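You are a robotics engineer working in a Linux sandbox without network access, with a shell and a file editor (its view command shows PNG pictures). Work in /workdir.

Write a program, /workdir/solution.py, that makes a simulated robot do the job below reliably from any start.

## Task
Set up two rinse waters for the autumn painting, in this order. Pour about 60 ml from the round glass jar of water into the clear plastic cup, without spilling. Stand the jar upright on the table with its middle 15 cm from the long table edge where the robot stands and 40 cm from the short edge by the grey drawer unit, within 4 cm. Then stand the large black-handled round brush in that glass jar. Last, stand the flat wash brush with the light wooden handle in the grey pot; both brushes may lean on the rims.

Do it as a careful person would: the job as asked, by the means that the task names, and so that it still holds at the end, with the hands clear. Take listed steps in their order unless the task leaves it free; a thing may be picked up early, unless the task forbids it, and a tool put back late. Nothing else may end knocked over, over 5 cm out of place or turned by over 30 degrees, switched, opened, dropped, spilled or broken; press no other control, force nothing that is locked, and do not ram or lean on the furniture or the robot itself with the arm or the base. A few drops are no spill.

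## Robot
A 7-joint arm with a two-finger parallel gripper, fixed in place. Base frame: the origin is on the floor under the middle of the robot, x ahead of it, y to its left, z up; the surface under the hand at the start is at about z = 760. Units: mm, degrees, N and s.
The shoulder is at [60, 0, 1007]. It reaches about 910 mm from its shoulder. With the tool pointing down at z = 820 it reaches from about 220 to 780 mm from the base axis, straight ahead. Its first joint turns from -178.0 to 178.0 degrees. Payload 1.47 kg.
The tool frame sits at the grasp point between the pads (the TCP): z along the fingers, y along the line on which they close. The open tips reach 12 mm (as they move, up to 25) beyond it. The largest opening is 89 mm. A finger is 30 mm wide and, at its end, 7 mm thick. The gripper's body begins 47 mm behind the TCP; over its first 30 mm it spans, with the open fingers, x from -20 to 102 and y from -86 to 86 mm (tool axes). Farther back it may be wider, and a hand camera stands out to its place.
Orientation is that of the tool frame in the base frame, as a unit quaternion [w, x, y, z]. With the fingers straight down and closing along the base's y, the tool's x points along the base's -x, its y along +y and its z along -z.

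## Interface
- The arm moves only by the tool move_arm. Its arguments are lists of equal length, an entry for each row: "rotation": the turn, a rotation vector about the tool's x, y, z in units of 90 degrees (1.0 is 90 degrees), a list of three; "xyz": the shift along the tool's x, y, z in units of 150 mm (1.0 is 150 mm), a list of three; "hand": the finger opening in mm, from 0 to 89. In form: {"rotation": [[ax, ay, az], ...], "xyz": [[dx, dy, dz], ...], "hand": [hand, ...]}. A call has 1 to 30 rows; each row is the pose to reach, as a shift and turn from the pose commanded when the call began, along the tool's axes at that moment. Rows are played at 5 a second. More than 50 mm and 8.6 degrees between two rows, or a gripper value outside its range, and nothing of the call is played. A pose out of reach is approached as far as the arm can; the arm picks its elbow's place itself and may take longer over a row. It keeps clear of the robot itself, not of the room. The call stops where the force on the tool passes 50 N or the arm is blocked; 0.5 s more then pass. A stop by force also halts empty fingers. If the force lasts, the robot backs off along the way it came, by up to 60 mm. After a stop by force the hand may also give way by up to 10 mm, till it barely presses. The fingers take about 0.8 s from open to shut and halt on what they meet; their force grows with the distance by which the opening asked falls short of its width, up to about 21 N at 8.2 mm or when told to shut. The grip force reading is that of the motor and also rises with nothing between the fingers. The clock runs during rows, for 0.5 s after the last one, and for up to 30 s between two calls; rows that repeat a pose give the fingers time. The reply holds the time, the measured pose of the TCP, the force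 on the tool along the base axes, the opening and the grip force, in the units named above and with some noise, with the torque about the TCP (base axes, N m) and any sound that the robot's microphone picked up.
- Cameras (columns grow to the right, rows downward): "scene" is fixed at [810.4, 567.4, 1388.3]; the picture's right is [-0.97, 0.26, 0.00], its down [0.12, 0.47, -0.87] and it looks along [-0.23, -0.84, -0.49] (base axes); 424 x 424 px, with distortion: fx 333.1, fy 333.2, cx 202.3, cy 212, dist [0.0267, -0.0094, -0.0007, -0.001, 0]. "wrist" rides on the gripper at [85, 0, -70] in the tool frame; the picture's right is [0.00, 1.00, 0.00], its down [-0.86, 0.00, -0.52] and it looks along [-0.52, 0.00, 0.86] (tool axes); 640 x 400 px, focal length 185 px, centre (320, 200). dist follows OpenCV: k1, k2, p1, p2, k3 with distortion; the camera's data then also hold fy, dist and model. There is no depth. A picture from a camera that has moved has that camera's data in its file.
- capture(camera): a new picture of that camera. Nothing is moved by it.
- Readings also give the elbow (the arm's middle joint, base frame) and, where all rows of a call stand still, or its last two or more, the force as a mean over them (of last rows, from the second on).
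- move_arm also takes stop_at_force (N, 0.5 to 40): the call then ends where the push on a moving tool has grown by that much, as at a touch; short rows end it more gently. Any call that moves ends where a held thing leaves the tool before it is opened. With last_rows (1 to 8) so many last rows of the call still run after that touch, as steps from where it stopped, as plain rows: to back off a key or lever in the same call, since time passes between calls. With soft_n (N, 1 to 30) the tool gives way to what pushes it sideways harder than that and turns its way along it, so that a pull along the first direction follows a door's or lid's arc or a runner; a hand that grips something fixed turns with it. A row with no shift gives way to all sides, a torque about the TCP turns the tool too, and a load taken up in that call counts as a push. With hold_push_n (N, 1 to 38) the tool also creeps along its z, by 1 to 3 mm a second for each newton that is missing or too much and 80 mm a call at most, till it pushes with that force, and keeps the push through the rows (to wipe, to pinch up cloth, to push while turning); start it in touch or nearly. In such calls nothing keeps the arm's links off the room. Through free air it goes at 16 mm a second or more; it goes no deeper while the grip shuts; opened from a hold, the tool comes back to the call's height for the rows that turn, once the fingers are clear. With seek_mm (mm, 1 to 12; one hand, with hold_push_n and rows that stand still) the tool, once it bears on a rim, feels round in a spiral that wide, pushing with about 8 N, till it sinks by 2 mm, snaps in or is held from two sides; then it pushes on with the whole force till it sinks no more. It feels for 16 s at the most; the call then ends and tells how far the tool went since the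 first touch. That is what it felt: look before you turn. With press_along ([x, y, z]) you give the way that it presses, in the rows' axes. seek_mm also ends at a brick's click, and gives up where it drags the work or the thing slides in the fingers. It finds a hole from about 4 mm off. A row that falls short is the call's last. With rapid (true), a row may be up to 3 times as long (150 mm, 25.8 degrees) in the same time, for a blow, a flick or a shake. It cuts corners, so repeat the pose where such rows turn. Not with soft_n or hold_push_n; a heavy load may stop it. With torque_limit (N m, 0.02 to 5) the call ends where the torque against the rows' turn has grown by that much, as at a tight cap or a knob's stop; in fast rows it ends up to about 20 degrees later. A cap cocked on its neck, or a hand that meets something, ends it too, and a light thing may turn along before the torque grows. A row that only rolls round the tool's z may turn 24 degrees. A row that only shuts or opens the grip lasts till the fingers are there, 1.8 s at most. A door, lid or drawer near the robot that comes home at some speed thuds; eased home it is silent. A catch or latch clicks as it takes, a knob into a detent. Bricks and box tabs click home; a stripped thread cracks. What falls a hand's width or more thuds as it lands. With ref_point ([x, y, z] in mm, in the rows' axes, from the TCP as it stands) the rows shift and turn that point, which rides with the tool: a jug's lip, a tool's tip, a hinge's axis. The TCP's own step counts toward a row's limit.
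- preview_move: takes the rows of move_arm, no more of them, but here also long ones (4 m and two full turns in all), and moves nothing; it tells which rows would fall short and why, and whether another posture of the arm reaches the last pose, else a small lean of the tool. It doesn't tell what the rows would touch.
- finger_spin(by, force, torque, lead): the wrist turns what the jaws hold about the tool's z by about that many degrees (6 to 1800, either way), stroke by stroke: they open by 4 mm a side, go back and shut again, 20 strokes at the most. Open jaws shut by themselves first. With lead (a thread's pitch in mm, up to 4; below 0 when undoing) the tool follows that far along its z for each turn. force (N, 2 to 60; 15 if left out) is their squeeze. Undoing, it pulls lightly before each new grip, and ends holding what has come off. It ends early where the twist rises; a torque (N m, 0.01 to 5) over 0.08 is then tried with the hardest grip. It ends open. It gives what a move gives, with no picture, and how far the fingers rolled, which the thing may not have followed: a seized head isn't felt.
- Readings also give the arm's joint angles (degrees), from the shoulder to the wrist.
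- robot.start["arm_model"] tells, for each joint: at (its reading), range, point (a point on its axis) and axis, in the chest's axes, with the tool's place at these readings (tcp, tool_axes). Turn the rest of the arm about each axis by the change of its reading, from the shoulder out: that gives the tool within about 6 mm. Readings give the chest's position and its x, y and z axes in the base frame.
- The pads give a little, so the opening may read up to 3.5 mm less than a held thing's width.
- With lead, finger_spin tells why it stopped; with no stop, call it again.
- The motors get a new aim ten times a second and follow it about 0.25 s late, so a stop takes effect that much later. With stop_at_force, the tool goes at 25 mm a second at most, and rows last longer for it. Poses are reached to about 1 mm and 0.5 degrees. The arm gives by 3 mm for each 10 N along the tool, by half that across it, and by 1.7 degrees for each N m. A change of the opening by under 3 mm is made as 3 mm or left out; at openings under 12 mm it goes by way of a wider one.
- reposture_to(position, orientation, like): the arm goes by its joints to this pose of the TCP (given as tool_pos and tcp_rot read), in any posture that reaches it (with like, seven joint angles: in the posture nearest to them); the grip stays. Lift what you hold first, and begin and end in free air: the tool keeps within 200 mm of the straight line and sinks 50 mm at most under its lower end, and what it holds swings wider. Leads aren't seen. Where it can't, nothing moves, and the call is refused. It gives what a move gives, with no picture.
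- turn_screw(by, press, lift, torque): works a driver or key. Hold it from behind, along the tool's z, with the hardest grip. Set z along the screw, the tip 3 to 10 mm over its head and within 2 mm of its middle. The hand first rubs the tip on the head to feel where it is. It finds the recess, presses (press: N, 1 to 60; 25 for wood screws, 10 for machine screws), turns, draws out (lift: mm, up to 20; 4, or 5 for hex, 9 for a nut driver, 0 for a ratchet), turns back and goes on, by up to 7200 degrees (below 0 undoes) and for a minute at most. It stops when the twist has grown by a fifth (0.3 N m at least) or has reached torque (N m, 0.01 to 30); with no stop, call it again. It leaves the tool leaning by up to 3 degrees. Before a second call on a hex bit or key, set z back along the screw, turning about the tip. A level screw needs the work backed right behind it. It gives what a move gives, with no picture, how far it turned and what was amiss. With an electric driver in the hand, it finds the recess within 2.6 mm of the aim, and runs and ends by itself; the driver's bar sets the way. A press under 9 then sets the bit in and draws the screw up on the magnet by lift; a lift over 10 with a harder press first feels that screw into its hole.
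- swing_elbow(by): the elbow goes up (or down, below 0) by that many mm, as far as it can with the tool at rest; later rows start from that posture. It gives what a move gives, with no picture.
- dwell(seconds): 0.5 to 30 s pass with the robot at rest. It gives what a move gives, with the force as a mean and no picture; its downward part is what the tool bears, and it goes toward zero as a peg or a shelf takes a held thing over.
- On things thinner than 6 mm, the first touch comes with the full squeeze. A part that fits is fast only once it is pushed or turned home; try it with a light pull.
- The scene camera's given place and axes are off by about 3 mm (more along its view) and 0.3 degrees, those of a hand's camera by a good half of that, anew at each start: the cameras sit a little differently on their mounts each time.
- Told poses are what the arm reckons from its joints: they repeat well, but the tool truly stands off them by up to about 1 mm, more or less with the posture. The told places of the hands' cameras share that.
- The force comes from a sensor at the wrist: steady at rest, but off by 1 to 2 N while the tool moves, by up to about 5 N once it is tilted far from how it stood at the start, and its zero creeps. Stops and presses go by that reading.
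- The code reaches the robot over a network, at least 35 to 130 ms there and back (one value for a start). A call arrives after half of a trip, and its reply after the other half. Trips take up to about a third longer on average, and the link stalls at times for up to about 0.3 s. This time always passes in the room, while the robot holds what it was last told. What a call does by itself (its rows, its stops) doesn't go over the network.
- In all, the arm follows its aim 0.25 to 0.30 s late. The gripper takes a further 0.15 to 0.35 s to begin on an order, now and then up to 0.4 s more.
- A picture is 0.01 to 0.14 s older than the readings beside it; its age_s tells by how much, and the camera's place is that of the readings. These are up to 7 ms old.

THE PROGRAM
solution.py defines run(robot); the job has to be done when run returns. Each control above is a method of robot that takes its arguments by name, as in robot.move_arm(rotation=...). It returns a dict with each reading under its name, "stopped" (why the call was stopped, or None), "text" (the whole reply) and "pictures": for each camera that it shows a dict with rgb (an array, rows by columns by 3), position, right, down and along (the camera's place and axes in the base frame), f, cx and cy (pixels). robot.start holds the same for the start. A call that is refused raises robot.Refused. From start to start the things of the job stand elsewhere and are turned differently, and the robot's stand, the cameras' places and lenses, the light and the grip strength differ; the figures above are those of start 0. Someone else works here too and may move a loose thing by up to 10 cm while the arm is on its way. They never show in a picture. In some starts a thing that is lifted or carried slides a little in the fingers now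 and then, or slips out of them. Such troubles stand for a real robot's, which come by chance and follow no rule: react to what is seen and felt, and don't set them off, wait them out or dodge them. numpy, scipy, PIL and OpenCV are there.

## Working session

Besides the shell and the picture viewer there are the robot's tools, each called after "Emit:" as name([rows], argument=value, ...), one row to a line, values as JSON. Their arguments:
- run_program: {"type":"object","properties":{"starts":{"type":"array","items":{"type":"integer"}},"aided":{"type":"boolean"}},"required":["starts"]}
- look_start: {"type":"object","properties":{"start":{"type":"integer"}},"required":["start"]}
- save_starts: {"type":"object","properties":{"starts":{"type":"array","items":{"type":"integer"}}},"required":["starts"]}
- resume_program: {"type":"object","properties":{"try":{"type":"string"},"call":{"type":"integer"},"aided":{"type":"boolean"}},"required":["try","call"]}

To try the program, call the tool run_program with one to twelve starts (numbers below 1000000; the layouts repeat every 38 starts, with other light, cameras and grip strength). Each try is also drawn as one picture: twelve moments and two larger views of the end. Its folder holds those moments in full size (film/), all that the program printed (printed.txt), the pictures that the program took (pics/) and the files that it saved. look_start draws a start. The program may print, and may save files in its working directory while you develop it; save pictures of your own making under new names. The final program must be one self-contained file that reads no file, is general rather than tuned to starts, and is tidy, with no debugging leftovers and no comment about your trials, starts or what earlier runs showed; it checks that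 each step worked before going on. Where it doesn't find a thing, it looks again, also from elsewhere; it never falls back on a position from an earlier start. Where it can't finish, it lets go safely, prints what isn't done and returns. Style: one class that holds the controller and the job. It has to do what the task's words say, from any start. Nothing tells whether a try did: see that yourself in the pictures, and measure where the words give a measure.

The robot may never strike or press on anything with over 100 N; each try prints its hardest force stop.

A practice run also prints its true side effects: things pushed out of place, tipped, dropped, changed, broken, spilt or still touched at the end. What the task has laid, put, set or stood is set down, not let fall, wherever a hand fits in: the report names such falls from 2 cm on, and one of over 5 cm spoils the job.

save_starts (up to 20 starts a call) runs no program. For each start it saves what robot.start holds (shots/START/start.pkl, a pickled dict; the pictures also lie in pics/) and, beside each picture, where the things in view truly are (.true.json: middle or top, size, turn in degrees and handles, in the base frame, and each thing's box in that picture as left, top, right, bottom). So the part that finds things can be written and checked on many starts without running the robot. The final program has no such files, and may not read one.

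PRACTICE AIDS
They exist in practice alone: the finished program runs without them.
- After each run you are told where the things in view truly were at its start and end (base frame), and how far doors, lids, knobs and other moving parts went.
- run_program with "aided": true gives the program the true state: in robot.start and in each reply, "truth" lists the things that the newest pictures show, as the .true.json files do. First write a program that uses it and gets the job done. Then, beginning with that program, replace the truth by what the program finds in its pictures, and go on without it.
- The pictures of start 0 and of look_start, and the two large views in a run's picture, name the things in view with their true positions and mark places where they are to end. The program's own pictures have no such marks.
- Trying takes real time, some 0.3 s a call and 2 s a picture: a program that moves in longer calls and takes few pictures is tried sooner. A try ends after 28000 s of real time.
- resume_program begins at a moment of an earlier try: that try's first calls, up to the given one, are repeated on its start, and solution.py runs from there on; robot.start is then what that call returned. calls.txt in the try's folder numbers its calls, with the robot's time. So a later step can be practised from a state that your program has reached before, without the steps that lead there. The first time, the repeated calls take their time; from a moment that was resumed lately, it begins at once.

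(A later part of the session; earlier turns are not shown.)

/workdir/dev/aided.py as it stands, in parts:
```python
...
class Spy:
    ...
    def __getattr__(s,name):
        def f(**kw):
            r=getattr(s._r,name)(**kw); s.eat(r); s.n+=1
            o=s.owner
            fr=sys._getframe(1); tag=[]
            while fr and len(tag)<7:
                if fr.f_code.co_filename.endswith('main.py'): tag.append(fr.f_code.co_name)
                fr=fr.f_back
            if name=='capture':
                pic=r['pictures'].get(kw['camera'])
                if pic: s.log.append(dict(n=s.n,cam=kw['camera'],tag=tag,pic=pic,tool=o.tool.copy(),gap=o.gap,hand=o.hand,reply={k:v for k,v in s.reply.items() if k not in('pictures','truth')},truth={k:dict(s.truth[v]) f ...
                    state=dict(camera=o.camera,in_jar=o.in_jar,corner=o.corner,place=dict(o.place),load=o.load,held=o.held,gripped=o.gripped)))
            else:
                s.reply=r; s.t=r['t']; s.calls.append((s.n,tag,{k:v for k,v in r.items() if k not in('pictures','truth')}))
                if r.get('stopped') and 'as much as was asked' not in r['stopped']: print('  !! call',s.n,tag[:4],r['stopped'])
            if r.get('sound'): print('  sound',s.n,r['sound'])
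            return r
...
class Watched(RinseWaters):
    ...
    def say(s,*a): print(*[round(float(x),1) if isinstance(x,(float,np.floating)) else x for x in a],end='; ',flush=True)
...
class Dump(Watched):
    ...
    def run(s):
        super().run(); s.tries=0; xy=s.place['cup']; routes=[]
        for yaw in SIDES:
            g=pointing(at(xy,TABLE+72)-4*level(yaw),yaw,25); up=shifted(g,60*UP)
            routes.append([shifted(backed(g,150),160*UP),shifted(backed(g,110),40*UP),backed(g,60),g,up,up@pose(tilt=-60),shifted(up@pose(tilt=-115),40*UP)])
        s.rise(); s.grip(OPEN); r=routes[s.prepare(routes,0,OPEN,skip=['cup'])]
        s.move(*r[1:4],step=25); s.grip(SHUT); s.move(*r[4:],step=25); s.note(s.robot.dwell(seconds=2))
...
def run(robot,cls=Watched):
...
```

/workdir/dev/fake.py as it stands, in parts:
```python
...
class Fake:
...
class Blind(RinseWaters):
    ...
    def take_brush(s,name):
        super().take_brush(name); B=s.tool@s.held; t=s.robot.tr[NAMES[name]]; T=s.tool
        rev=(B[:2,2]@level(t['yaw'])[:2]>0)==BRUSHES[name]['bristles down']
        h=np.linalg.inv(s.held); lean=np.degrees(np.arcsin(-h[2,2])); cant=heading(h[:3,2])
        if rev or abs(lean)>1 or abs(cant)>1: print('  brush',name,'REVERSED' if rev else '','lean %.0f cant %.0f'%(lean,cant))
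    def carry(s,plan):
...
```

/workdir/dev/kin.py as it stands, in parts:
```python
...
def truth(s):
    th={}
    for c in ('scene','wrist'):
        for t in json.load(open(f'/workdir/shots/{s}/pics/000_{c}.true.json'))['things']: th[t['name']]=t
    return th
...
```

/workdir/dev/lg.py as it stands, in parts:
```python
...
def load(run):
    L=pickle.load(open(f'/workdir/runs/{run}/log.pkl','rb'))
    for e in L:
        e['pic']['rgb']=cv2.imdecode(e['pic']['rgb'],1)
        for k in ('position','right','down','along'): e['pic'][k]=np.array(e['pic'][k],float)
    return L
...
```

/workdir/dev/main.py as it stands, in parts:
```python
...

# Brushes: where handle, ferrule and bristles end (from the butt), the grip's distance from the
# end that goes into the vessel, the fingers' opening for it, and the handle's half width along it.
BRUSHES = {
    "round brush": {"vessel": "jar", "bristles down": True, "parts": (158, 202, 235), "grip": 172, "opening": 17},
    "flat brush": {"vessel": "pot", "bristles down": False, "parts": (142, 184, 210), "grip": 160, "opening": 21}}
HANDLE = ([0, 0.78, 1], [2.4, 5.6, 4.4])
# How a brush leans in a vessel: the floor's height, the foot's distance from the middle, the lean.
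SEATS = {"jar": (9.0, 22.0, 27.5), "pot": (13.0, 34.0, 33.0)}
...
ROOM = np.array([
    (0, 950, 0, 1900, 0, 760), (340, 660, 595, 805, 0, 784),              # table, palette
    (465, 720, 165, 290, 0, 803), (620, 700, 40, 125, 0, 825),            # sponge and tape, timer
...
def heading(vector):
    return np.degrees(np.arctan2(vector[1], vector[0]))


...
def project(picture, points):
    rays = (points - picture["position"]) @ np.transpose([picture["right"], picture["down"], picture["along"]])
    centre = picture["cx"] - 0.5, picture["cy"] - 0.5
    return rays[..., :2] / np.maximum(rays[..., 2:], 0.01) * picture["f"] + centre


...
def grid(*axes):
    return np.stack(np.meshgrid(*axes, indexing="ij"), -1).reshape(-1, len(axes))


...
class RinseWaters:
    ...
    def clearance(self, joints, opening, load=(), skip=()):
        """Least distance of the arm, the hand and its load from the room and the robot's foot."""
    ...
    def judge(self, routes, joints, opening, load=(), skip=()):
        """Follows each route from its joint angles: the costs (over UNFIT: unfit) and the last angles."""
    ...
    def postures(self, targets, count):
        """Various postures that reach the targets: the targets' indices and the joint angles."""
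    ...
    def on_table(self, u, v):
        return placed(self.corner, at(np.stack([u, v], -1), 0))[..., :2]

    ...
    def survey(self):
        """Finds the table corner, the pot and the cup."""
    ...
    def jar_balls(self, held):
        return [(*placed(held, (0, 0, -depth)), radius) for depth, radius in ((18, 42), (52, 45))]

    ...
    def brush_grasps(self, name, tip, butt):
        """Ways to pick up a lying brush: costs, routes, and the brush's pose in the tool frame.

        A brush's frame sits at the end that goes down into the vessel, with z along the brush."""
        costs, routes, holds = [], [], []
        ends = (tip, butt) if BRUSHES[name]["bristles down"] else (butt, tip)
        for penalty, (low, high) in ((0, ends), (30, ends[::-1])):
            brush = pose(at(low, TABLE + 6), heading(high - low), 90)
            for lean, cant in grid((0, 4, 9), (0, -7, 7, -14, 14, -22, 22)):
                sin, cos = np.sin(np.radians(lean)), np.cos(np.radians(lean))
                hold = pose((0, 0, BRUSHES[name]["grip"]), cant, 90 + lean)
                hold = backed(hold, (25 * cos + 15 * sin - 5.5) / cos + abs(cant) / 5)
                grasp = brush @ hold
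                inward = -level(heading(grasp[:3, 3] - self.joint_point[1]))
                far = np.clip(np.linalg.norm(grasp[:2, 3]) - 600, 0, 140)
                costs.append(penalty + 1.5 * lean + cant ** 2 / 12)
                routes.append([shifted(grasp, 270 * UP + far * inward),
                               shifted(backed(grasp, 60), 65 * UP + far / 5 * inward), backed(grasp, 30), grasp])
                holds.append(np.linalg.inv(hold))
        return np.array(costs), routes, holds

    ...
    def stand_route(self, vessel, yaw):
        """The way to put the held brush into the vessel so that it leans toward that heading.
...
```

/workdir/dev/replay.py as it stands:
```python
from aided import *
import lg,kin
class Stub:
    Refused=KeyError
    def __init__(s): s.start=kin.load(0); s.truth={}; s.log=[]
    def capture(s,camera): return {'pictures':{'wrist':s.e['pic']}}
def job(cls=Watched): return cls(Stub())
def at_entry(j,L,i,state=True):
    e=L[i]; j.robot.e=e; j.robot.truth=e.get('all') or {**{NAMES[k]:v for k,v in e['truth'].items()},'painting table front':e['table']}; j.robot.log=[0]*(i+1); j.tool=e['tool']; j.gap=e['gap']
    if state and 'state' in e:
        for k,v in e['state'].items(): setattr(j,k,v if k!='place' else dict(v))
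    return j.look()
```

```bash
cat /tmp/bash_jobs.1000/db10c851b71b/stdout /tmp/bash_jobs.1000/db10c851b71b/stderr
```

```text
round #17 [-0.4 -0.9 -0.5] 0.92; [[535.3 540.7]
 [500.4 308.3]] [[342.5 850.9]
 [309.4 618.2]]
0   brush round brush  lean -0 cant 14
0   brush flat brush  lean 9 cant -14
2   brush round brush  lean -0 cant 14
2   brush flat brush  lean 9 cant -7
4   brush round brush  lean -0 cant 14
4 Setback: no clear way was found
4 Setback: no clear way was found
4 Setback: no clear way was found
4 Setback: no clear way was found
4 Setback: no clear way was found
4 Setback: no clear way was found
4 Not done: stand the flat brush in the pot
6   brush round brush  lean -0 cant 14
8   brush round brush  lean -0 cant 14
8 Setback: no clear way was found
8 Setback: no clear way was found
8 Setback: no clear way was found
8 Setback: no clear way was found
8 Setback: no clear way was found
8 Setback: no clear way was found
8 Not done: stand the flat brush in the pot
10   brush round brush  lean -0 cant 14
10 Setback: no clear way was found
10 Setback: no clear way was found
10 Setback: no clear way was found
10 Setback: no clear way was found
10 Setback: no clear way was found
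10 Setback: no clear way was found
10 Not done: stand the flat brush in the pot
12   brush round brush  lean -0 cant 14
12   brush flat brush  lean 4 cant -7
14   brush round brush  lean 0 cant 14
14   brush flat brush  lean -0 cant -7
16   brush round brush  lean 0 cant 14
16   brush flat brush  lean 0 cant 7
18   brush round brush  lean -0 cant 14
18   brush flat brush  lean -0 cant 14
20   brush round brush  lean 0 cant 14
20 Setback: no clear way was found
20 Setback: no clear way was found
20 Setback: no clear way was found
20 Setback: no clear way was found
20 Setback: no clear way was found
20 Setback: no clear way was found
20 Not done: stand the flat brush in the pot
22   tight carry room -46
22   tight pour room -29
22   tight pour room -24
22   tight pour room -25
22   tight pour room -22
22   tight pour room -24
22   tight pour room -21
22   tight pour room -43
22   carry set_jar_down cost 114 -150
22   brush round brush  lean -0 cant 14
22   brush flat brush REVERSED lean -0 cant -0
22 Setback: no clear way was found
22 Setback: no clear way was found
22 Setback: no clear way was found
22 Setback: no clear way was found
22 Setback: no clear way was found
22 Setback: no clear way was found
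22 Not done: stand the flat brush in the pot
24   brush round brush  lean -0 cant 14
24 Setback: no clear way was found
24 Setback: no clear way was found
24 Setback: no clear way was found
24 Setback: no clear way was found
24 Setback: no clear way was found
24 Setback: no clear way was found
24 Not done: stand the flat brush in the pot
26   brush round brush  lean -0 cant 14
26   brush flat brush  lean -0 cant -7
28   brush round brush  lean -0 cant 14
30   brush round brush  lean -0 cant 14
30 Setback: no clear way was found
30 Setback: no clear way was found
30 Setback: no clear way was found
30 Setback: no clear way was found
30 Setback: no clear way was found
30 Setback: no clear way was found
30 Not done: stand the flat brush in the pot
32   brush round brush  lean -0 cant 14
32 Setback: no clear way was found
32 Setback: no clear way was found
32 Setback: no clear way was found
32 Setback: no clear way was found
32 Setback: no clear way was found
32 Setback: no clear way was found
32 Not done: stand the flat brush in the pot
34   tight take_jar room 4
34   brush round brush  lean 0 cant 14
36   brush round brush  lean -0 cant 14
36   brush flat brush  lean 9 cant -7
1   brush round brush  lean -0 cant 14
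1 Setback: no clear way was found
1 Setback: no clear way was found
1 Setback: no clear way was found
1 Setback: no clear way was found
1 Setback: no clear way was found
1 Setback: no clear way was found
1 Not done: stand the flat brush in the pot
3   brush round brush  lean -0 cant 14
3 Setback: no clear way was found
3 Setback: no clear way was found
3 Setback: no clear way was found
3 Setback: no clear way was found
3 Setback: no clear way was found
3 Setback: no clear way was found
3 Not done: stand the flat brush in the pot
5   brush round brush  lean -0 cant 14
5 Setback: no clear way was found
5 Setback: no clear way was found
5 Setback: no clear way was found
5 Setback: no clear way was found
5 Setback: no clear way was found
5 Setback: no clear way was found
5 Not done: stand the flat brush in the pot
7   brush round brush  lean -0 cant 14
7 Setback: no clear way was found
7 Setback: no clear way was found
7 Setback: no clear way was found
7 Setback: no clear way was found
7 Setback: no clear way was found
7 Setback: no clear way was found
7 Not done: stand the flat brush in the pot
9   brush round brush  lean 0 cant 14
9   brush flat brush  lean 9 cant -14
11   brush round brush  lean -0 cant 14
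11   brush flat brush  lean -0 cant 14
13   brush round brush  lean -0 cant 14
13   brush flat brush REVERSED lean 0 cant 14
15   brush round brush  lean 4 cant 7
15   brush flat brush  lean 4 cant -7
17   brush round brush  lean -0 cant 14
19   brush round brush  lean 0 cant 14
21   brush round brush  lean -0 cant 14
21 Setback: no clear way was found
21 Setback: no clear way was found
21 Setback: no clear way was found
21 Setback: no clear way was found
21 Setback: no clear way was found
21 Setback: no clear way was found
21 Not done: stand the flat brush in the pot
23   brush round brush  lean -0 cant 14
23 Setback: no clear way was found
23 Setback: no clear way was found
23 Setback: no clear way was found
23 Setback: no clear way was found
23 Setback: no clear way was found
23 Setback: no clear way was found
23 Not done: stand the flat brush in the pot
25   brush round brush  lean 0 cant 14
25 Setback: no clear way was found
25 Setback: no clear way was found
25 Setback: no clear way was found
25 Setback: no clear way was found
25 Setback: no clear way was found
25 Setback: no clear way was found
25 Not done: stand the flat brush in the pot
27   brush round brush  lean -0 cant 14
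27   brush flat brush  lean 0 cant 7
29   brush round brush  lean 0 cant 14
29   brush flat brush  lean 0 cant -7
31   carry fill_cup cost 66 105
31   carry set_jar_down cost inf False
31 Setback: no clear way was found for the jar
31   carry set_jar_down cost inf False
31 Setback: no clear way was found for the jar
31   carry set_jar_down cost inf False
31 Setback: no clear way was found for the jar
31   carry set_jar_down cost inf False
31 Setback: no clear way was found for the jar
31   carry set_jar_down cost inf False
31 Setback: no clear way was found for the jar
31   carry set_jar_down cost inf False
31 Setback: no clear way was found for the jar
31   carry set_jar_down cost inf False
31 Setback: no clear way was found for the jar
31   carry set_jar_down cost inf False
31 Setback: no clear way was found for the jar
31   carry set_jar_down cost inf False
31 Setback: no clear way was found for the jar
31 Not done: stand the jar at its place; stand the round brush in the jar; stand the flat brush in the pot
33   brush round brush  lean -0 cant 14
33 Setback: no clear way was found
33 Setback: no clear way was found
33 Setback: no clear way was found
33 Setback: no clear way was found
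33 Setback: no clear way was found
33 Setback: no clear way was found
33 Not done: stand the flat brush in the pot
35   carry set_jar_down cost inf False
35 Setback: no clear way was found for the jar
35   carry set_jar_down cost inf False
35 Setback: no clear way was found for the jar
35   carry set_jar_down cost inf False
35 Setback: no clear way was found for the jar
35   carry set_jar_down cost inf False
35 Setback: no clear way was found for the jar
35   carry set_jar_down cost inf False
35 Setback: no clear way was found for the jar
35   carry set_jar_down cost inf False
35 Setback: no clear way was found for the jar
35   carry set_jar_down cost inf False
35 Setback: no clear way was found for the jar
35   carry set_jar_down cost inf False
35 Setback: no clear way was found for the jar
35   carry set_jar_down cost inf False
35 Setback: no clear way was found for the jar
35 Not done: stand the jar at its place; stand the round brush in the jar; stand the flat brush in the pot
37   brush round brush  lean -0 cant 14
37   brush flat brush  lean 4 cant -7
 19.9 53.8 39.7 45.4 17.9 34.9 36.9 29.8 17.6 35.1 40.3 39.3 35.9 38.1 46.0 41.6 14.2 39.1 30.6 37.3 45.9 36.5 50.9 13.3 38.6 19.2 28.0 88.0 37.8 35.0 28.7 40.6 35.2 14.0

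real	12m41.174s
user	23m24.356s
sys	0m4.394s
```

```bash
cd /workdir/dev; cat > t5.py <<'E'
from fake import *
import pickle
k=int(sys.argv[1])
f=Fake(k); j=Blind(f); j.survey(); j.place['jar']=j.on_table(*PARK)
print({n:((p-j.corner[:2,3])).round() for n,p in j.place.items()}, 'corner',j.corner[:2,3])
j.take_brush('flat brush'); print('held',j.held.round(2))
H=list(range(-180,180,15))
routes=np.array([j.stand_route('pot',y) for y in H])
idx,q=j.postures(routes[:,0],8)
for h in range(len(H)):
    m=idx==h
    if not m.any(): print(H[h],'no posture'); continue
    out=[]
    for n in range(1,7):
        c,_=j.judge(routes[idx[m],:n],q[m],30); out.append(int(c.min()))
    qq=j.judge(routes[idx[m],:5],q[m],30)[1]
    print(H[h],out,'seated clearance',j.clearance(qq,30).round())
E
python3 t5.py 4
```

```text
{'pot': array([202.,  87.]), 'cup': array([ 73., 611.]), 'jar': array([150., 398.])} corner [ 190. -705.]
held [[  0.    0.   -1.  160. ]
 [ -0.    1.    0.    0. ]
 [  1.    0.    0.   10.5]
 [  0.    0.    0.    1. ]]
-180 no posture
-165 no posture
-150 no posture
-135 no posture
-120 no posture
-105 [5, 5, 16, 1079, 1079, 1079] seated clearance [2. 2. 2. 2. 2. 2.]
-90 [5, 6, 16, 1080, 1080, 1080] seated clearance [2. 2. 2. 2. 2. 2.]
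-75 [6, 9, 20, 1083, 1083, 1083] seated clearance [2. 2. 2. 2. 2. 2.]
-60 [12, 14, 25, 1088, 1088, 1088] seated clearance [2. 2. 2. 2. 2. 2.]
-45 [5, 7, 17, 1081, 1081, 1081] seated clearance [2. 2. 2. 2.]
-30 [4, 6, 16, 1080, 1080, 1080] seated clearance [2. 2. 2. 2. 2.]
-15 [3, 6, 16, 1079, 1079, 1079] seated clearance [2. 2. 2. 2. 2. 2.]
0 [3, 6, 16, 1079, 1079, 1079] seated clearance [2. 2. 2. 2.]
15 [3, 6, 16, 1080, 1080, 1080] seated clearance [2. 2. 2. 2. 2. 2.]
30 [4, 1030, 1041, 1105, 1105, 1105] seated clearance [1. 1. 1. 1. 2. 1.]
45 no posture
60 no posture
75 no posture
90 no posture
105 no posture
120 no posture
135 no posture
150 no posture
165 no posture
```

```bash
cd /workdir/dev; python3 - <<'E'
import kin,numpy as np
T=kin.truth(0)
c=np.array(T['painting table front']['top'][:2])-(135,885)
for k,t in T.items(): print(k,{a:b for a,b in t.items() if a not in('name','box')}, (np.array((t.get('centre') or t.get('top'))[:2])-c).round())
for s in (22,31,35,34):
    T=kin.truth(s); c=np.array(T['painting table front']['top'][:2])-(135,885)
    print(s,'corner',c,{k[:9]:(np.array(T[k]['centre'][:2])-c).round().tolist() for k in ('glass water jar','clear plastic cup','grey brush pot','flat wash brush')})
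E
grep -A22 "^start 22" /tmp/fa.txt | head -16;  grep -A5 -E "^start (31|35)" /tmp/fb.txt
```

```text
glass water jar {'centre': [943.0, 16.0, 808.0], 'size': [88.0, 86.0, 96.0], 'yaw': 151.0, 'tilt': 0, 'foot_top_z': [760.0, 856.0]} [753. 821.]
clear plastic cup {'centre': [377.0, -277.0, 808.0], 'size': [81.0, 79.0, 96.0], 'yaw': -123.0, 'tilt': 0, 'foot_top_z': [760.0, 856.0]} [187. 528.]
painting table front {'top': [325.0, 80.0, 760.0], 'size': [1600.0, 250.0], 'yaw': -90.0} [135. 885.]
large round brush {'centre': [517.0, -75.0, 766.0], 'size': [235.0, 12.0, 12.0], 'yaw': 82.0, 'tilt': 0, 'foot_top_z': [760.0, 772.0]} [327. 730.]
flat wash brush {'centre': [580.0, -650.0, 766.0], 'size': [210.0, 18.0, 12.0], 'yaw': 86.0, 'tilt': 0, 'foot_top_z': [760.0, 772.0]} [390. 155.]
grey brush pot {'centre': [328.0, -712.0, 820.0], 'size': [102.0, 100.0, 120.0], 'yaw': 7.0, 'tilt': 0, 'foot_top_z': [760.0, 880.0]} [138.  93.]
colour swatch panel {'centre': [520.0, -440.0, 762.0], 'size': [150.0, 105.0, 4.0], 'yaw': -93.0, 'tilt': 0, 'foot_top_z': [760.0, 764.0]} [330. 365.]
22 corner [ 190. -655.] {'glass wat': [697.0, 498.0], 'clear pla': [151.0, 798.0], 'grey brus': [152.0, 75.0], 'flat wash': [391.0, 117.0]}
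31 corner [ 190. -605.] {'glass wat': [625.0, 480.0], 'clear pla': [40.0, 749.0], 'grey brus': [163.0, 265.0], 'flat wash': [390.0, 155.0]}
35 corner [ 190. -505.] {'glass wat': [758.0, 530.0], 'clear pla': [219.0, 723.0], 'grey brus': [160.0, 237.0], 'flat wash': [419.0, 134.0]}
34 corner [ 190. -305.] {'glass wat': [745.0, 389.0], 'clear pla': [45.0, 523.0], 'grey brus': [218.0, 163.0], 'flat wash': [387.0, 166.0]}
start 22
  grasp pitch 28 held [ 35.7   0.  -13.9]
  carry fill_cup cost 36 -75
  tight carry room -46
  tight pour room -29
  tight pour room -24
  tight pour room -25
  tight pour room -22
  tight pour room -24
  tight pour room -21
  tight pour room -43
  carry set_jar_down cost 114 -150
  brush round brush  lean -0 cant 14
  brush flat brush REVERSED lean -0 cant -0
Setback: no clear way was found
Setback: no clear way was found
start 31
  grasp pitch 28 held [ 35.7  -0.  -13.9]
  carry fill_cup cost 66 105
  carry set_jar_down cost inf False
Setback: no clear way was found for the jar
  carry set_jar_down cost inf False
--
start 35
  grasp pitch 28 held [ 35.7   0.  -13.9]
  carry fill_cup cost 30 -75
  carry set_jar_down cost inf False
Setback: no clear way was found for the jar
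  carry set_jar_down cost inf False
```

```bash
cd /workdir/dev; cat > t6.py <<'E'
from fake import *
class B(Blind):
    def carry(s,plan):
        if plan[2] is not None:
            q=s.joints
            print(' from',q.round(),s.tool[:3,3].round(),'%.0f'%heading(s.tool[:3,2]))
            for w in plan[2]:
                c,q=s.judge([[w]],q,84,s.jar_balls(s.held),['jar','cup']); q=q[0]; print('  model',q.round(),c.round(),w[:3,3].round(),'%.0f'%heading(w[:3,2]))
        r=super().carry(plan); print('  real ',s.joints.round()); return r
    def pour(s,yaw,slack):
        super().pour(yaw,slack); print('  after pour',s.joints.round())
    def stand_brush(s,n): pass
    def attempt(s,*a,**k): return super().attempt(*a,tries=1)
for k in map(int,sys.argv[1:]):
    print('start',k); f=Fake(k); j=B(f); j.run()
print(j.joint_range.T)
E
python3 t6.py 22 31 35 | grep -v "tight pour"
```

```text
start 22
  grasp pitch 28 held [ 35.7   0.  -13.9]
 from [ -5.  67. -22.  64. -44. -18.  58.] [ 883. -156.  853.] -11
  model [-21.  77.  30.  32. -51.  15.  23.] [9.] [ 942. -167.  957.] -11
  model [  12.   -0.  -39.  130. -103.   30.  122.] [8.] [ 536. -308.  987.] -61
  model [ 52.   8.  12. 123. -38. 102. 150.] [14.] [329. 187. 952.] -75
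  carry carry cost 36 -75
  tight carry room -46
  real  [139.  48. -87. 126.  -7.  84. 116.]
  after pour [138.  45. -85. 125.  -8.  85. 118.]
 from [138.  45. -85. 125.  -8.  85. 118.] [327. 195. 952.] -75
  model [124.  49. -78. 112.  -8.  87. 115.] [95.] [376. 230. 957.] -75
  model [ 21.  68. -65.  55.  -5.  82.  92.] [16.] [ 666. -278.  987.] -111
  model [ 52.  52. -83. 117.  -6.  83. 111.] [7.] [ 344. -255.  957.] -150
  carry carry cost 114 -150
  real  [ 52.  53. -83. 117.  -5.  83. 110.]
Done, with about 60 ml in the cup.
start 31
  grasp pitch 28 held [ 35.7  -0.  -13.9]
 from [  1.  52.  -5.  95.  25. -29. -11.] [ 811. -124.  853.] -18
  model [-20.  34.   4. 107.   8. -23.  -8.] [7.] [ 761. -225.  957.] -18
  model [-20.  34.   4. 107.   8. -23.  -8.] [4.] [ 761. -225.  957.] -18
  model [ -86.   19.   63.  146. -146.  -70.   32.] [19.] [242. 100. 952.] 105
  carry carry cost 66 105
  real  [ -89.   21.   66.  146. -148.  -68.   34.]
  after pour [-143.  -23.  110.  150. -132.  -92.    1.]
  carry carry cost inf False
Setback: no clear way was found for the jar
  carry carry cost inf False
Setback: no clear way was found for the jar
Not done: stand the jar at its place; stand the round brush in the jar; stand the flat brush in the pot
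start 35
  grasp pitch 28 held [ 35.7   0.  -13.9]
 from [ -5.  81.  10.  37. -43.   1.  31.] [944.  25. 853.] 2
  model [ -8.  67.  17.  46. -43.   7.  28.] [7.] [944.  25. 957.] 2
  model [ -8.  67.  17.  46. -43.   7.  28.] [6.] [944.  25. 957.] 2
  model [107.  39. -58. 102. -19.  92. 125.] [12.] [397. 262. 952.] -75
  carry carry cost 30 -75
  real  [111.  43. -64. 102. -15.  91. 121.]
  after pour [ 202.  -37. -128.   95.  -55.  121.  156.]
  carry carry cost inf False
Setback: no clear way was found for the jar
  carry carry cost inf False
Setback: no clear way was found for the jar
Not done: stand the jar at its place; stand the round brush in the jar; stand the flat brush in the pot
[[-175. -116. -175.  -15. -175.  -92. -175.]
 [ 175.  118.  175.  165.  175.  140.  175.]]
```

```bash
cd /workdir/dev; cat > t7.py <<'E'
from replay import *
import cv2,sys
L=lg.load('013_start34'); j=job(Watched); ims=[]
for i in (19,20):
    p=at_entry(j,L,i); T=L[i]['table']['top']; c=np.array([T[0]-135,T[1]-885,0])
    im=cv2.resize(p['rgb'][:,:,::-1].copy(),None,fx=3,fy=3,interpolation=cv2.INTER_CUBIC)
    for u,z,col in ((340,784,(0,0,255)),(340,760,(255,0,0)),(345,778,(0,255,0))):
        for v in range(600,800,10):
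            q=project(p,c+np.array([u,v,z]))*3+1
            cv2.circle(im,tuple(q.astype(int)),2,col,-1)
    ims.append(im[150:1000,600:1320])
cv2.imwrite('/workdir/m.png',np.hstack(ims))
E
python3 t7.py
```

```text
(no output)
```

View /workdir/m.png

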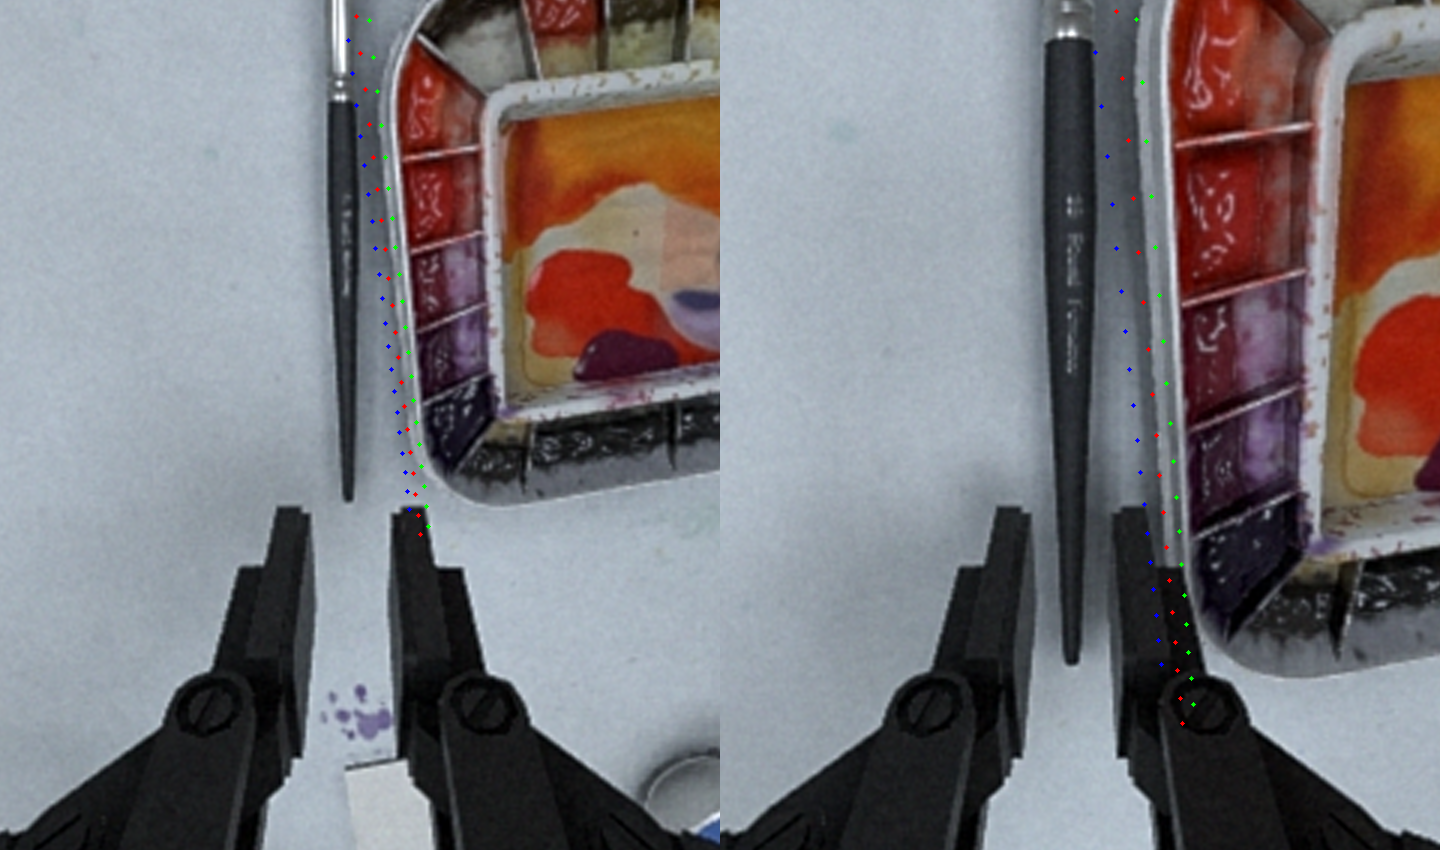

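```bash
cd /workdir/dev; python3 - <<'E'
s=open('main.py').read()
def rep(a,b):
    global s
    assert s.count(a)==1,(s.count(a),a)
    s=s.replace(a,b)
rep('(340, 660, 595, 805, 0, 784)','(345, 660, 595, 805, 0, 780)')
rep('''# Brushes: where handle, ferrule and bristles end (from the butt), the grip's distance from the
# end that goes into the vessel, the fingers' opening for it, and the handle's half width along it.
BRUSHES = {
    "round brush": {"vessel": "jar", "bristles down": True, "parts": (158, 202, 235), "grip": 172, "opening": 17},
    "flat brush": {"vessel": "pot", "bristles down": False, "parts": (142, 184, 210), "grip": 160, "opening": 21}}
HANDLE = ([0, 0.78, 1], [2.4, 5.6, 4.4])
''','''# Brushes: where handle, ferrule and bristles end (from the butt), the grip's distance from the end
# that goes into the vessel, the fingers' opening, and the hand's least lean that clears the vessel.
BRUSHES = {"round brush": {"vessel": "jar", "bristles down": True, "parts": (158, 202, 235),
                           "grip": 172, "opening": 17, "lean": 0},
           "flat brush": {"vessel": "pot", "bristles down": False, "parts": (142, 184, 210),
                          "grip": 160, "opening": 21, "lean": 5}}
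HANDLE = ([0, 0.78, 1], [2.4, 5.6, 4.4])      # a handle's half width along its length
''')
rep('grid((0, 4, 9), (0, -7, 7, -14, 14, -22, 22))','grid(np.add((0, 5, 12), BRUSHES[name]["lean"]), (0, -7, 7, -14, 14, -22, 22))')
rep('penalty + 1.5 * lean + cant ** 2 / 12','penalty + 2 * lean + 2 * abs(cant)')
rep('((0, ends), (30, ends[::-1]))','((0, ends), (60, ends[::-1]))')
open('main.py','w').write(s)
s=open('fake.py').read()
s=s.replace("if rev or abs(lean)>1 or","if rev or abs(lean-BRUSHES[name]['lean'])>1 or")
open('fake.py','w').write(s)
s=open('aided.py').read()
s=s.replace("s.calls.append((s.n,tag,{k:v for k,v in r.items() if k not in('pictures','truth')}))","s.calls.append((s.n,tag,{k:v for k,v in r.items() if k not in('pictures','truth')},name,kw))")
s=s.replace("""    def attempt(s,*a,**k):""","""    def carry(s,plan):
        if plan[2] is not None:
            q=s.judge([plan[2]],s.joints,84)[1][0]
        r=super().carry(plan); s.say('carry %.0f'%plan[0],'dq %.0f'%np.abs(q-s.joints).max()); return r
    def take_brush(s,name):
        super().take_brush(name); h=np.linalg.inv(s.held); s.say('lean %.0f cant %.0f g%.1f'%(np.degrees(np.arcsin(-h[2,2])),heading(h[:3,2]),s.gap))
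    def attempt(s,*a,**k):""")
open('aided.py','w').write(s)
E
export OMP_NUM_THREADS=1; (python3 fake.py 0 4 7 > /tmp/a.txt &) ; python3 fake.py 13 2 9; sleep 15; cat /tmp/a.txt; cat calls.py; cat ../solution.py
```

```text
start 13
  grasp pitch 28 held [ 35.7   0.  -13.9]
  carry fill_cup cost 26 60
  carry set_jar_down cost 28 45
  brush flat brush REVERSED lean 10 cant 7
Done, with about 60 ml in the cup.
   cpu 14.8 sim 128
start 2
  grasp pitch 28 held [ 35.7   0.  -13.9]
  carry fill_cup cost 31 -105
  carry set_jar_down cost 33 -135
  brush flat brush  lean 10 cant -0
Done, with about 60 ml in the cup.
   cpu 32.5 sim 134
start 9
  grasp pitch 28 held [ 35.7   0.  -13.9]
  carry fill_cup cost 29 60
  carry set_jar_down cost 28 15
  brush flat brush  lean 17 cant -7
Done, with about 60 ml in the cup.
   cpu 9.2 sim 132
import pickle,numpy as np,sys
from main import *
np.set_printoptions(precision=1,suppress=True)
run=sys.argv[1]; rng=[tuple(map(int,a.split('-'))) for a in sys.argv[2:]]
C=pickle.load(open(f'/workdir/runs/{run}/calls.pkl','rb')); print(run)
for n,tag,r in C:
    if any(a<=n<=b for a,b in rng):
        w,x,y,z=r['tcp_rot']; R=Rotation.from_quat([x,y,z,w]).as_matrix()
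        print('  ',n,tag[1:3],'t%.1f'%r['t'],r['tool_pos'],np.round(R[:,2]*57.3),r['finger_gap'],r['grasp_force'],r['contact_force'],(r['stopped'] or '')[:40])
import sys; sys.path.insert(0,'/workdir/dev')
import aided
def run(robot): aided.run(robot,aided.Dump)
```

```bash
cd /workdir; cat /tmp/a.txt; sed -i 's/for n,tag,r in C:/for n,tag,r,*_ in C:/' dev/calls.py; sed -i 's/aided.Dump/aided.Watched/' solution.py
```

```text
start 0
  grasp pitch 20 held [ 36.    0.1 -11.8]
  carry fill_cup cost 31 30
  carry set_jar_down cost 34 0
  brush flat brush  lean 17 cant -7
Done, with about 60 ml in the cup.
   cpu 9.6 sim 134
start 4
  grasp pitch 28 held [ 35.7  -0.  -13.9]
  carry fill_cup cost 37 -105
  carry set_jar_down cost 35 -105
Done, with about 60 ml in the cup.
   cpu 28.2 sim 142
start 7
  grasp pitch 28 held [ 35.7   0.  -13.9]
  carry fill_cup cost 44 90
  carry set_jar_down cost 51 45
  brush flat brush REVERSED lean 5 cant -0
Done, with about 60 ml in the cup.
   cpu 40.4 sim 133
```

Emit:
run_program(starts=[22,31,35], aided=true)

```text
start 22: the program ran to its end; ended at 397 s after 203 calls; force stops 0; side effects: none; picture: runs/014_start22/film.png
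truly, at the start (base frame, mm): glass water jar middle [887.0, -157.0, 808.0], turned 130.0 degrees; clear plastic cup middle [341.0, 143.0, 808.0], turned 109.0 degrees; painting table front top [325.0, 230.0, 760.0], turned -90.0 degrees; large round brush middle [517.0, 75.0, 766.0], turned 82.0 degrees; flat wash brush middle [581.0, -538.0, 766.0], turned -81.0 degrees; grey brush pot middle [342.0, -580.0, 820.0], turned -105.0 degrees
truly, at the end (base frame, mm): glass water jar middle [339.0, -262.0, 808.0], turned -9.0 degrees; clear plastic cup middle [341.0, 143.0, 808.0], turned 109.0 degrees; painting table front top [325.0, 230.0, 760.0], turned -90.0 degrees; flat wash brush middle [581.0, -538.0, 766.0], turned -81.0 degrees; grey brush pot middle [342.0, -580.0, 820.0], turned -105.0 degrees; rigger brush middle [490.0, -500.0, 763.0], turned 88.0 degrees; fine round brush middle [535.0, -500.0, 763.0], turned 93.0 degrees; water spray bottle trigger middle [709.0, -551.0, 940.0], turned to -0.0 degrees (shut 0.0, open 20.0); colour swatch panel middle [520.0, -290.0, 762.0], turned -93.0 degrees
truly, parts that move: water spray bottle trigger turns from 0 (shut) to 20 (open) degrees: -0 at the start, -0 to -0 on the way, -0 at the end; easel frame turns from 33 (shut) to 60 (open) degrees: 33.2 at the start, 33.2 to 33.2 on the way, 33.2 at the end; easel top clamp slides from 0 (shut) to 85 (open) mm: -0 at the start, -0 to -0 on the way, -0 at the end; easel prop turns from 0 (shut) to -30 (open) degrees: 0.2 at the start, 0.2 to 0.2 on the way, 0.2 at the end
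cam [-0.6  0.2 -2.2] 0.68; corner [ 1.8 -6.6] 0.5 0.86 0.83; pot #3 1.1 0.60; cup #3 2.1 0.51; [n7 t12]; jar #4 0.4 0.49; 
in jar 152.3 pitch 28 g86.4; carry 31 dq 16; IN CUP None 0.04 after None; IN CUP 49.9 0.41 after 74.2; IN CUP 63.7 0.44 after 74.7; [n40 t93]; carry 29 dq 2; [n49 t108]; round #16 [ 0.8 -0.3 -0. ] 0.90; round #17 [2.1 0.4 0.3] 0.93; round #18 [0.9 0.1 0.2] 0.84; lean 0 cant 7 g9.9; jar #19 1.7 0.60; stands False 0.18 
; Setback: the round brush is not seen standing in the jar
stands False 0.19 
; round #27 False 0.55; round #28 False 0.49; round #29 False 0.52; round #30 False 0.55; round #31 False 0.52; round #32 False 0.49; Setback: the round brush was not found
stands False 0.19 
; round #36 False 0.46; round #37 False 0.58; round #38 False 0.46; round #39 False 0.52; round #40 False 0.56; round #41 False 0.53; Setback: the round brush was not found
stands False 0.19 
; round #45 False 0.48; round #46 False 0.53; round #47 False 0.47; round #48 False 0.55; round #49 False 0.58; round #50 False 0.47; Setback: the round brush was not found
stands False 0.20 
; round #54 False 0.48; round #55 False 0.56; round #56 False 0.56; round #57 False 0.53; round #58 False 0.55; round #59 False 0.51; Setback: the round brush was not found
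stands False 0.21 
; round #63 False 0.50; round #64 False 0.57; round #65 False 0.51; round #66 False 0.54; round #67 False 0.60; round #68 False 0.50; Setback: the round brush was not found
[n201 t394]; [n203 t397]; Not done: stand the round brush in the jar; stand the flat brush in the pot

start 31: the program ran to its end; ended at 402 s after 202 calls; force stops 0; side effects: none; picture: runs/014_start31/film.png
truly, at the start (base frame, mm): glass water jar middle [815.0, -125.0, 808.0], turned -46.0 degrees; clear plastic cup middle [230.0, 144.0, 808.0], turned 74.0 degrees; painting table front top [325.0, 280.0, 760.0], turned -90.0 degrees; large round brush middle [517.0, 125.0, 766.0], turned 82.0 degrees; flat wash brush middle [580.0, -450.0, 766.0], turned 86.0 degrees; grey brush pot middle [353.0, -340.0, 820.0], turned -4.0 degrees; rigger brush middle [490.0, -450.0, 763.0], turned 88.0 degrees; colour swatch panel middle [520.0, -240.0, 762.0], turned -93.0 degrees; fine round brush middle [535.0, -450.0, 763.0], turned 93.0 degrees
truly, at the end (base frame, mm): glass water jar middle [339.0, -210.0, 808.0], turned -11.0 degrees; clear plastic cup middle [230.0, 144.0, 808.0], turned 74.0 degrees; painting table front top [325.0, 280.0, 760.0], turned -90.0 degrees; flat wash brush middle [580.0, -450.0, 766.0], turned 86.0 degrees; grey brush pot middle [353.0, -340.0, 820.0], turned -4.0 degrees; rigger brush middle [490.0, -450.0, 763.0], turned 88.0 degrees; fine round brush middle [535.0, -450.0, 763.0], turned 93.0 degrees; water spray bottle trigger middle [709.0, -501.0, 940.0], turned to -0.0 degrees (shut 0.0, open 20.0); colour swatch panel middle [520.0, -240.0, 762.0], turned -93.0 degrees
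truly, parts that move: water spray bottle trigger turns from 0 (shut) to 20 (open) degrees: -0 at the start, -0 to -0 on the way, -0 at the end; easel frame turns from 33 (shut) to 60 (open) degrees: 33.2 at the start, 33.2 to 33.2 on the way, 33.2 at the end; easel top clamp slides from 0 (shut) to 85 (open) mm: -0 at the start, -0 to -0 on the way, -0 at the end; easel prop turns from 0 (shut) to -30 (open) degrees: 0.2 at the start, 0.2 to 0.2 on the way, 0.2 at the end
cam [-0.6 -0.6  2.1] 0.62; corner [-0.2 -2.9] 0.0 0.80 0.94; pot #3 0.5 0.71; cup #3 0.9 0.37; [n7 t13]; jar #4 2.4 0.53; 
in jar 152.3 pitch 28 g85.2; carry 84 dq 1; IN CUP None 0.04 after None; IN CUP 54.7 0.38 after 74.2; IN CUP 64.7 0.43 after 74.5; [n40 t98]; carry 62 dq 1; SLID #14 g80.8 0.66; track False 17.3/1.2 tilt 1.0/1 g80.8 0.67; [n49 t115]; round #16 [ 1.  -0.2 -0.3] 0.90; round #17 [ 2.1 -0.3  0.2] 0.90; round #18 [-0.8 -0.4  0.2] 0.78; lean -0 cant 0 g10.0; jar #19 1.7 0.56; stands False 0.24 
; Setback: the round brush is not seen standing in the jar
stands False 0.24 
; round #27 False 0.55; round #28 False 0.47; round #29 False 0.47; round #30 False 0.53; round #31 False 0.52; round #32 False 0.58; Setback: the round brush was not found
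stands False 0.24 
; round #36 False 0.39; round #37 False 0.58; round #38 False 0.49; round #39 False 0.58; round #40 False 0.50; round #41 False 0.44; Setback: the round brush was not found
stands False 0.25 
; round #45 False 0.56; round #46 False 0.54; round #47 False 0.52; round #48 False 0.43; round #49 False 0.50; round #50 False 0.50; Setback: the round brush was not found
jar #51 1.4 0.34; stands False 0.24 
; round #54 False 0.47; round #55 False 0.53; round #56 False 0.51; round #57 False 0.54; round #58 False 0.61; round #59 False 0.53; Setback: the round brush was not found
stands False 0.25 
; round #63 False 0.49; round #64 False 0.54; round #65 False 0.41; round #66 False 0.54; round #67 False 0.56; round #68 False 0.45; Setback: the round brush was not found
[n202 t402]; [n202 t402]; Not done: stand the round brush in the jar; stand the flat brush in the pot

start 35: the program ran to its end; ended at 239 s after 140 calls; force stops 0; side effects: none; picture: runs/014_start35/film.png
truly, at the start (base frame, mm): glass water jar middle [948.0, 25.0, 808.0], turned 177.0 degrees; clear plastic cup middle [409.0, 218.0, 808.0], turned 119.0 degrees; painting table front top [325.0, 380.0, 760.0], turned -90.0 degrees; large round brush middle [517.0, 225.0, 766.0], turned 82.0 degrees; flat wash brush middle [609.0, -371.0, 766.0], turned 93.0 degrees; grey brush pot middle [350.0, -268.0, 820.0], turned 27.0 degrees
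truly, at the end (base frame, mm): glass water jar middle [343.0, -106.0, 808.0], turned 40.0 degrees; clear plastic cup middle [409.0, 218.0, 808.0], turned 119.0 degrees; painting table front top [325.0, 380.0, 760.0], turned -90.0 degrees; large round brush middle [320.0, -128.0, 865.0], turned 45.0 degrees; flat wash brush middle [331.0, -277.0, 854.0], turned -150.0 degrees; grey brush pot middle [350.0, -268.0, 820.0], turned 27.0 degrees; rigger brush middle [490.0, -350.0, 763.0], turned 88.0 degrees; fine round brush middle [535.0, -350.0, 763.0], turned 93.0 degrees
truly, parts that move: easel frame turns from 33 (shut) to 60 (open) degrees: 33.2 at the start, 33.2 to 33.2 on the way, 33.2 at the end; water spray bottle trigger turns from 0 (shut) to 20 (open) degrees: -0 at the start, -0 to -0 on the way, -0 at the end; dial turns from 0 (shut) to 355 (open) degrees: 0 at the start, 0 to 0 on the way, 0 at the end
cam [-1.6 -0.1 -0.1] 0.63; corner [-2.3  0.4] -0.5 0.64 0.95; pot #3 0.8 0.55; cup #3 1.5 0.50; [n7 t10]; jar #4 0.8 0.52; 
in jar 157.6 pitch 28 g85.1; carry 34 dq 7; IN CUP None 0.11 after None; IN CUP 46.5 0.54 after 73.4; IN CUP 63.0 0.57 after 74.4; [n39 t78]; carry 31 dq 1; [n48 t92]; round #16 [ 1.1 -0.5 -0.2] 0.94; round #17 [-2.1 -0.2  0.2] 0.92; round #18 [-1.1 -0.7  0. ] 0.83; lean 0 cant 0 g9.9; jar #19 1.0 0.62; stands False 0.22 
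; Setback: the round brush is not seen standing in the jar
stands False 0.22 
; round #27 [0.3 0.1 0.5] 0.98; round #28 [-1.3 -0.3  0.2] 0.95; round #29 [-0.9 -0.1  0.1] 0.88; lean -0 cant -0 g9.9; jar #30 1.0 0.61; stands True 0.76 
; [n113 t195]; flat  #33 [ 0.4 -0.5  0.3] 0.97; flat  #34 [3.2 0.8 0.5] 0.90; flat  #35 [2.4 1.3 0.5] 0.83; lean 5 cant -0 g9.6; pot #36 3.7 0.50; stands True 0.87 
; [n140 t239]; Done, with about 63 ml in the cup.
```

```bash
cd /workdir/dev; python3 lg.py 014_start22 | sed -n 17,26p; python3 calls.py 014_start22 54-76; python3 lg.py 014_start22 3 0.8 18 19 20 21 22 23
```

```text
16 52 t113 view [ 433.  135. 1024.] gap 88.8 | 
17 57 t123 take_brush [501.  23. 911.] gap 16.8 | 
18 59 t124 take_brush [504.  24. 817.] gap 16.8 | 
19 67 t137 stand_brush [ 394. -314. 1029.] gap 9.9 | round brush [ 422. -300.  978.] y29 t43
20 70 t142 within_rim [ 299. -283.  938.] gap 9.9 | round brush [ 293. -291.  877.] y-3 t86
21 77 t152 view [ 244. -262. 1105.] gap 88.8 | round brush [ -12. -211.   52.] y4 t135
22 79 t155 view [ 291. -344. 1106.] gap 88.8 | round brush [ -11. -211.   52.] y4 t135
23 81 t159 view [ 244. -261. 1104.] gap 88.8 | round brush [ -12. -211.   52.] y4 t135
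24 83 t161 view [ 253. -302. 1105.] gap 88.8 | round brush [ -11. -211.   52.] y4 t135
25 85 t164 view [ 291. -342. 1106.] gap 88.8 | 
014_start22
   54 ['grip', 'take_brush'] t116.6 [433.0, 134.4, 1060.3] [ 11. -20. -53.] 16.8 0.1 [0.2, -0.4, 0.1] 
   55 ['follow', 'move'] t121.5 [506.6, 22.4, 1056.4] [  7.  -1. -57.] 16.8 0.2 [-0.1, -0.1, 0.3] 
   56 ['follow', 'move'] t122.9 [500.8, 23.2, 911.1] [  7.  -1. -57.] 16.8 0.0 [0.1, 0.0, 0.2] 
   58 ['follow', 'move'] t124.5 [503.8, 23.5, 817.1] [  7.  -1. -57.] 16.8 0.0 [-0.1, -0.2, 0.2] 
   60 ['follow', 'move'] t126.0 [505.4, 22.6, 798.2] [  7.  -1. -57.] 16.8 0.1 [0.2, -0.2, 0.3] 
   61 ['feel', 'take_brush'] t127.8 [507.5, 22.7, 786.7] [  7.  -1. -57.] 16.8 0.0 [0.0, -0.2, 0.8] stopped in row 6: the force on the tool 
   62 ['grip', 'take_brush'] t129.1 [507.5, 22.7, 786.7] [  7.  -1. -57.] 13.6 0.1 [0.0, -0.2, 0.6] 
   63 ['feel', 'take_brush'] t130.0 [507.5, 22.6, 786.5] [  7.  -1. -57.] 13.6 0.0 [-0.1, -0.2, 0.8] stopped in row 2: the force on the tool 
   64 ['grip', 'take_brush'] t131.4 [507.6, 22.6, 786.5] [  7.  -1. -57.] 10.4 28.0 [-0.1, -0.2, 0.4] 
   65 ['follow', 'move'] t134.2 [505.9, 22.6, 1057.0] [  7.  -1. -57.] 9.9 28.2 [-0.1, -0.4, 0.3] 
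   66 ['prepare', 'stand_brush'] t137.2 [393.6, -313.9, 1029.1] [-20. -19. -50.] 9.9 28.1 [0.1, -0.2, 0.2] 
   68 ['follow', 'move'] t139.6 [305.4, -278.1, 1048.2] [-44. -33. -17.] 9.9 27.8 [0.5, -0.3, -0.2] 
   69 ['follow', 'move'] t141.6 [299.0, -283.3, 938.2] [-40. -31. -26.] 9.9 27.3 [0.2, -0.2, 0.5] 
   71 ['feel', 'stand_brush'] t142.7 [299.1, -282.8, 938.1] [-40. -31. -26.] 9.9 27.9 [0.2, -0.1, 1.0] stopped in row 2: the force on the tool 
   72 ['grip', 'release'] t144.3 [299.1, -282.8, 938.1] [-40. -31. -26.] 32.0 0.0 [0.0, -0.1, 0.4] 
   73 ['follow', 'move'] t145.7 [333.7, -255.3, 967.2] [-40. -31. -27.] 32.0 0.1 [0.4, -0.2, 0.1] 
   74 ['follow', 'move'] t147.1 [333.9, -255.9, 1059.9] [-40. -31. -27.] 32.0 0.0 [0.5, -0.3, 0.3] 
   75 ['grip', 'view'] t148.8 [333.7, -256.2, 1059.8] [-40. -31. -27.] 88.8 0.2 [0.4, -0.3, 0.3] 
   76 ['follow', 'move'] t152.1 [243.6, -261.5, 1105.3] [ 18.  -0. -55.] 88.8 0.1 [0.3, -0.2, 0.1] 
```

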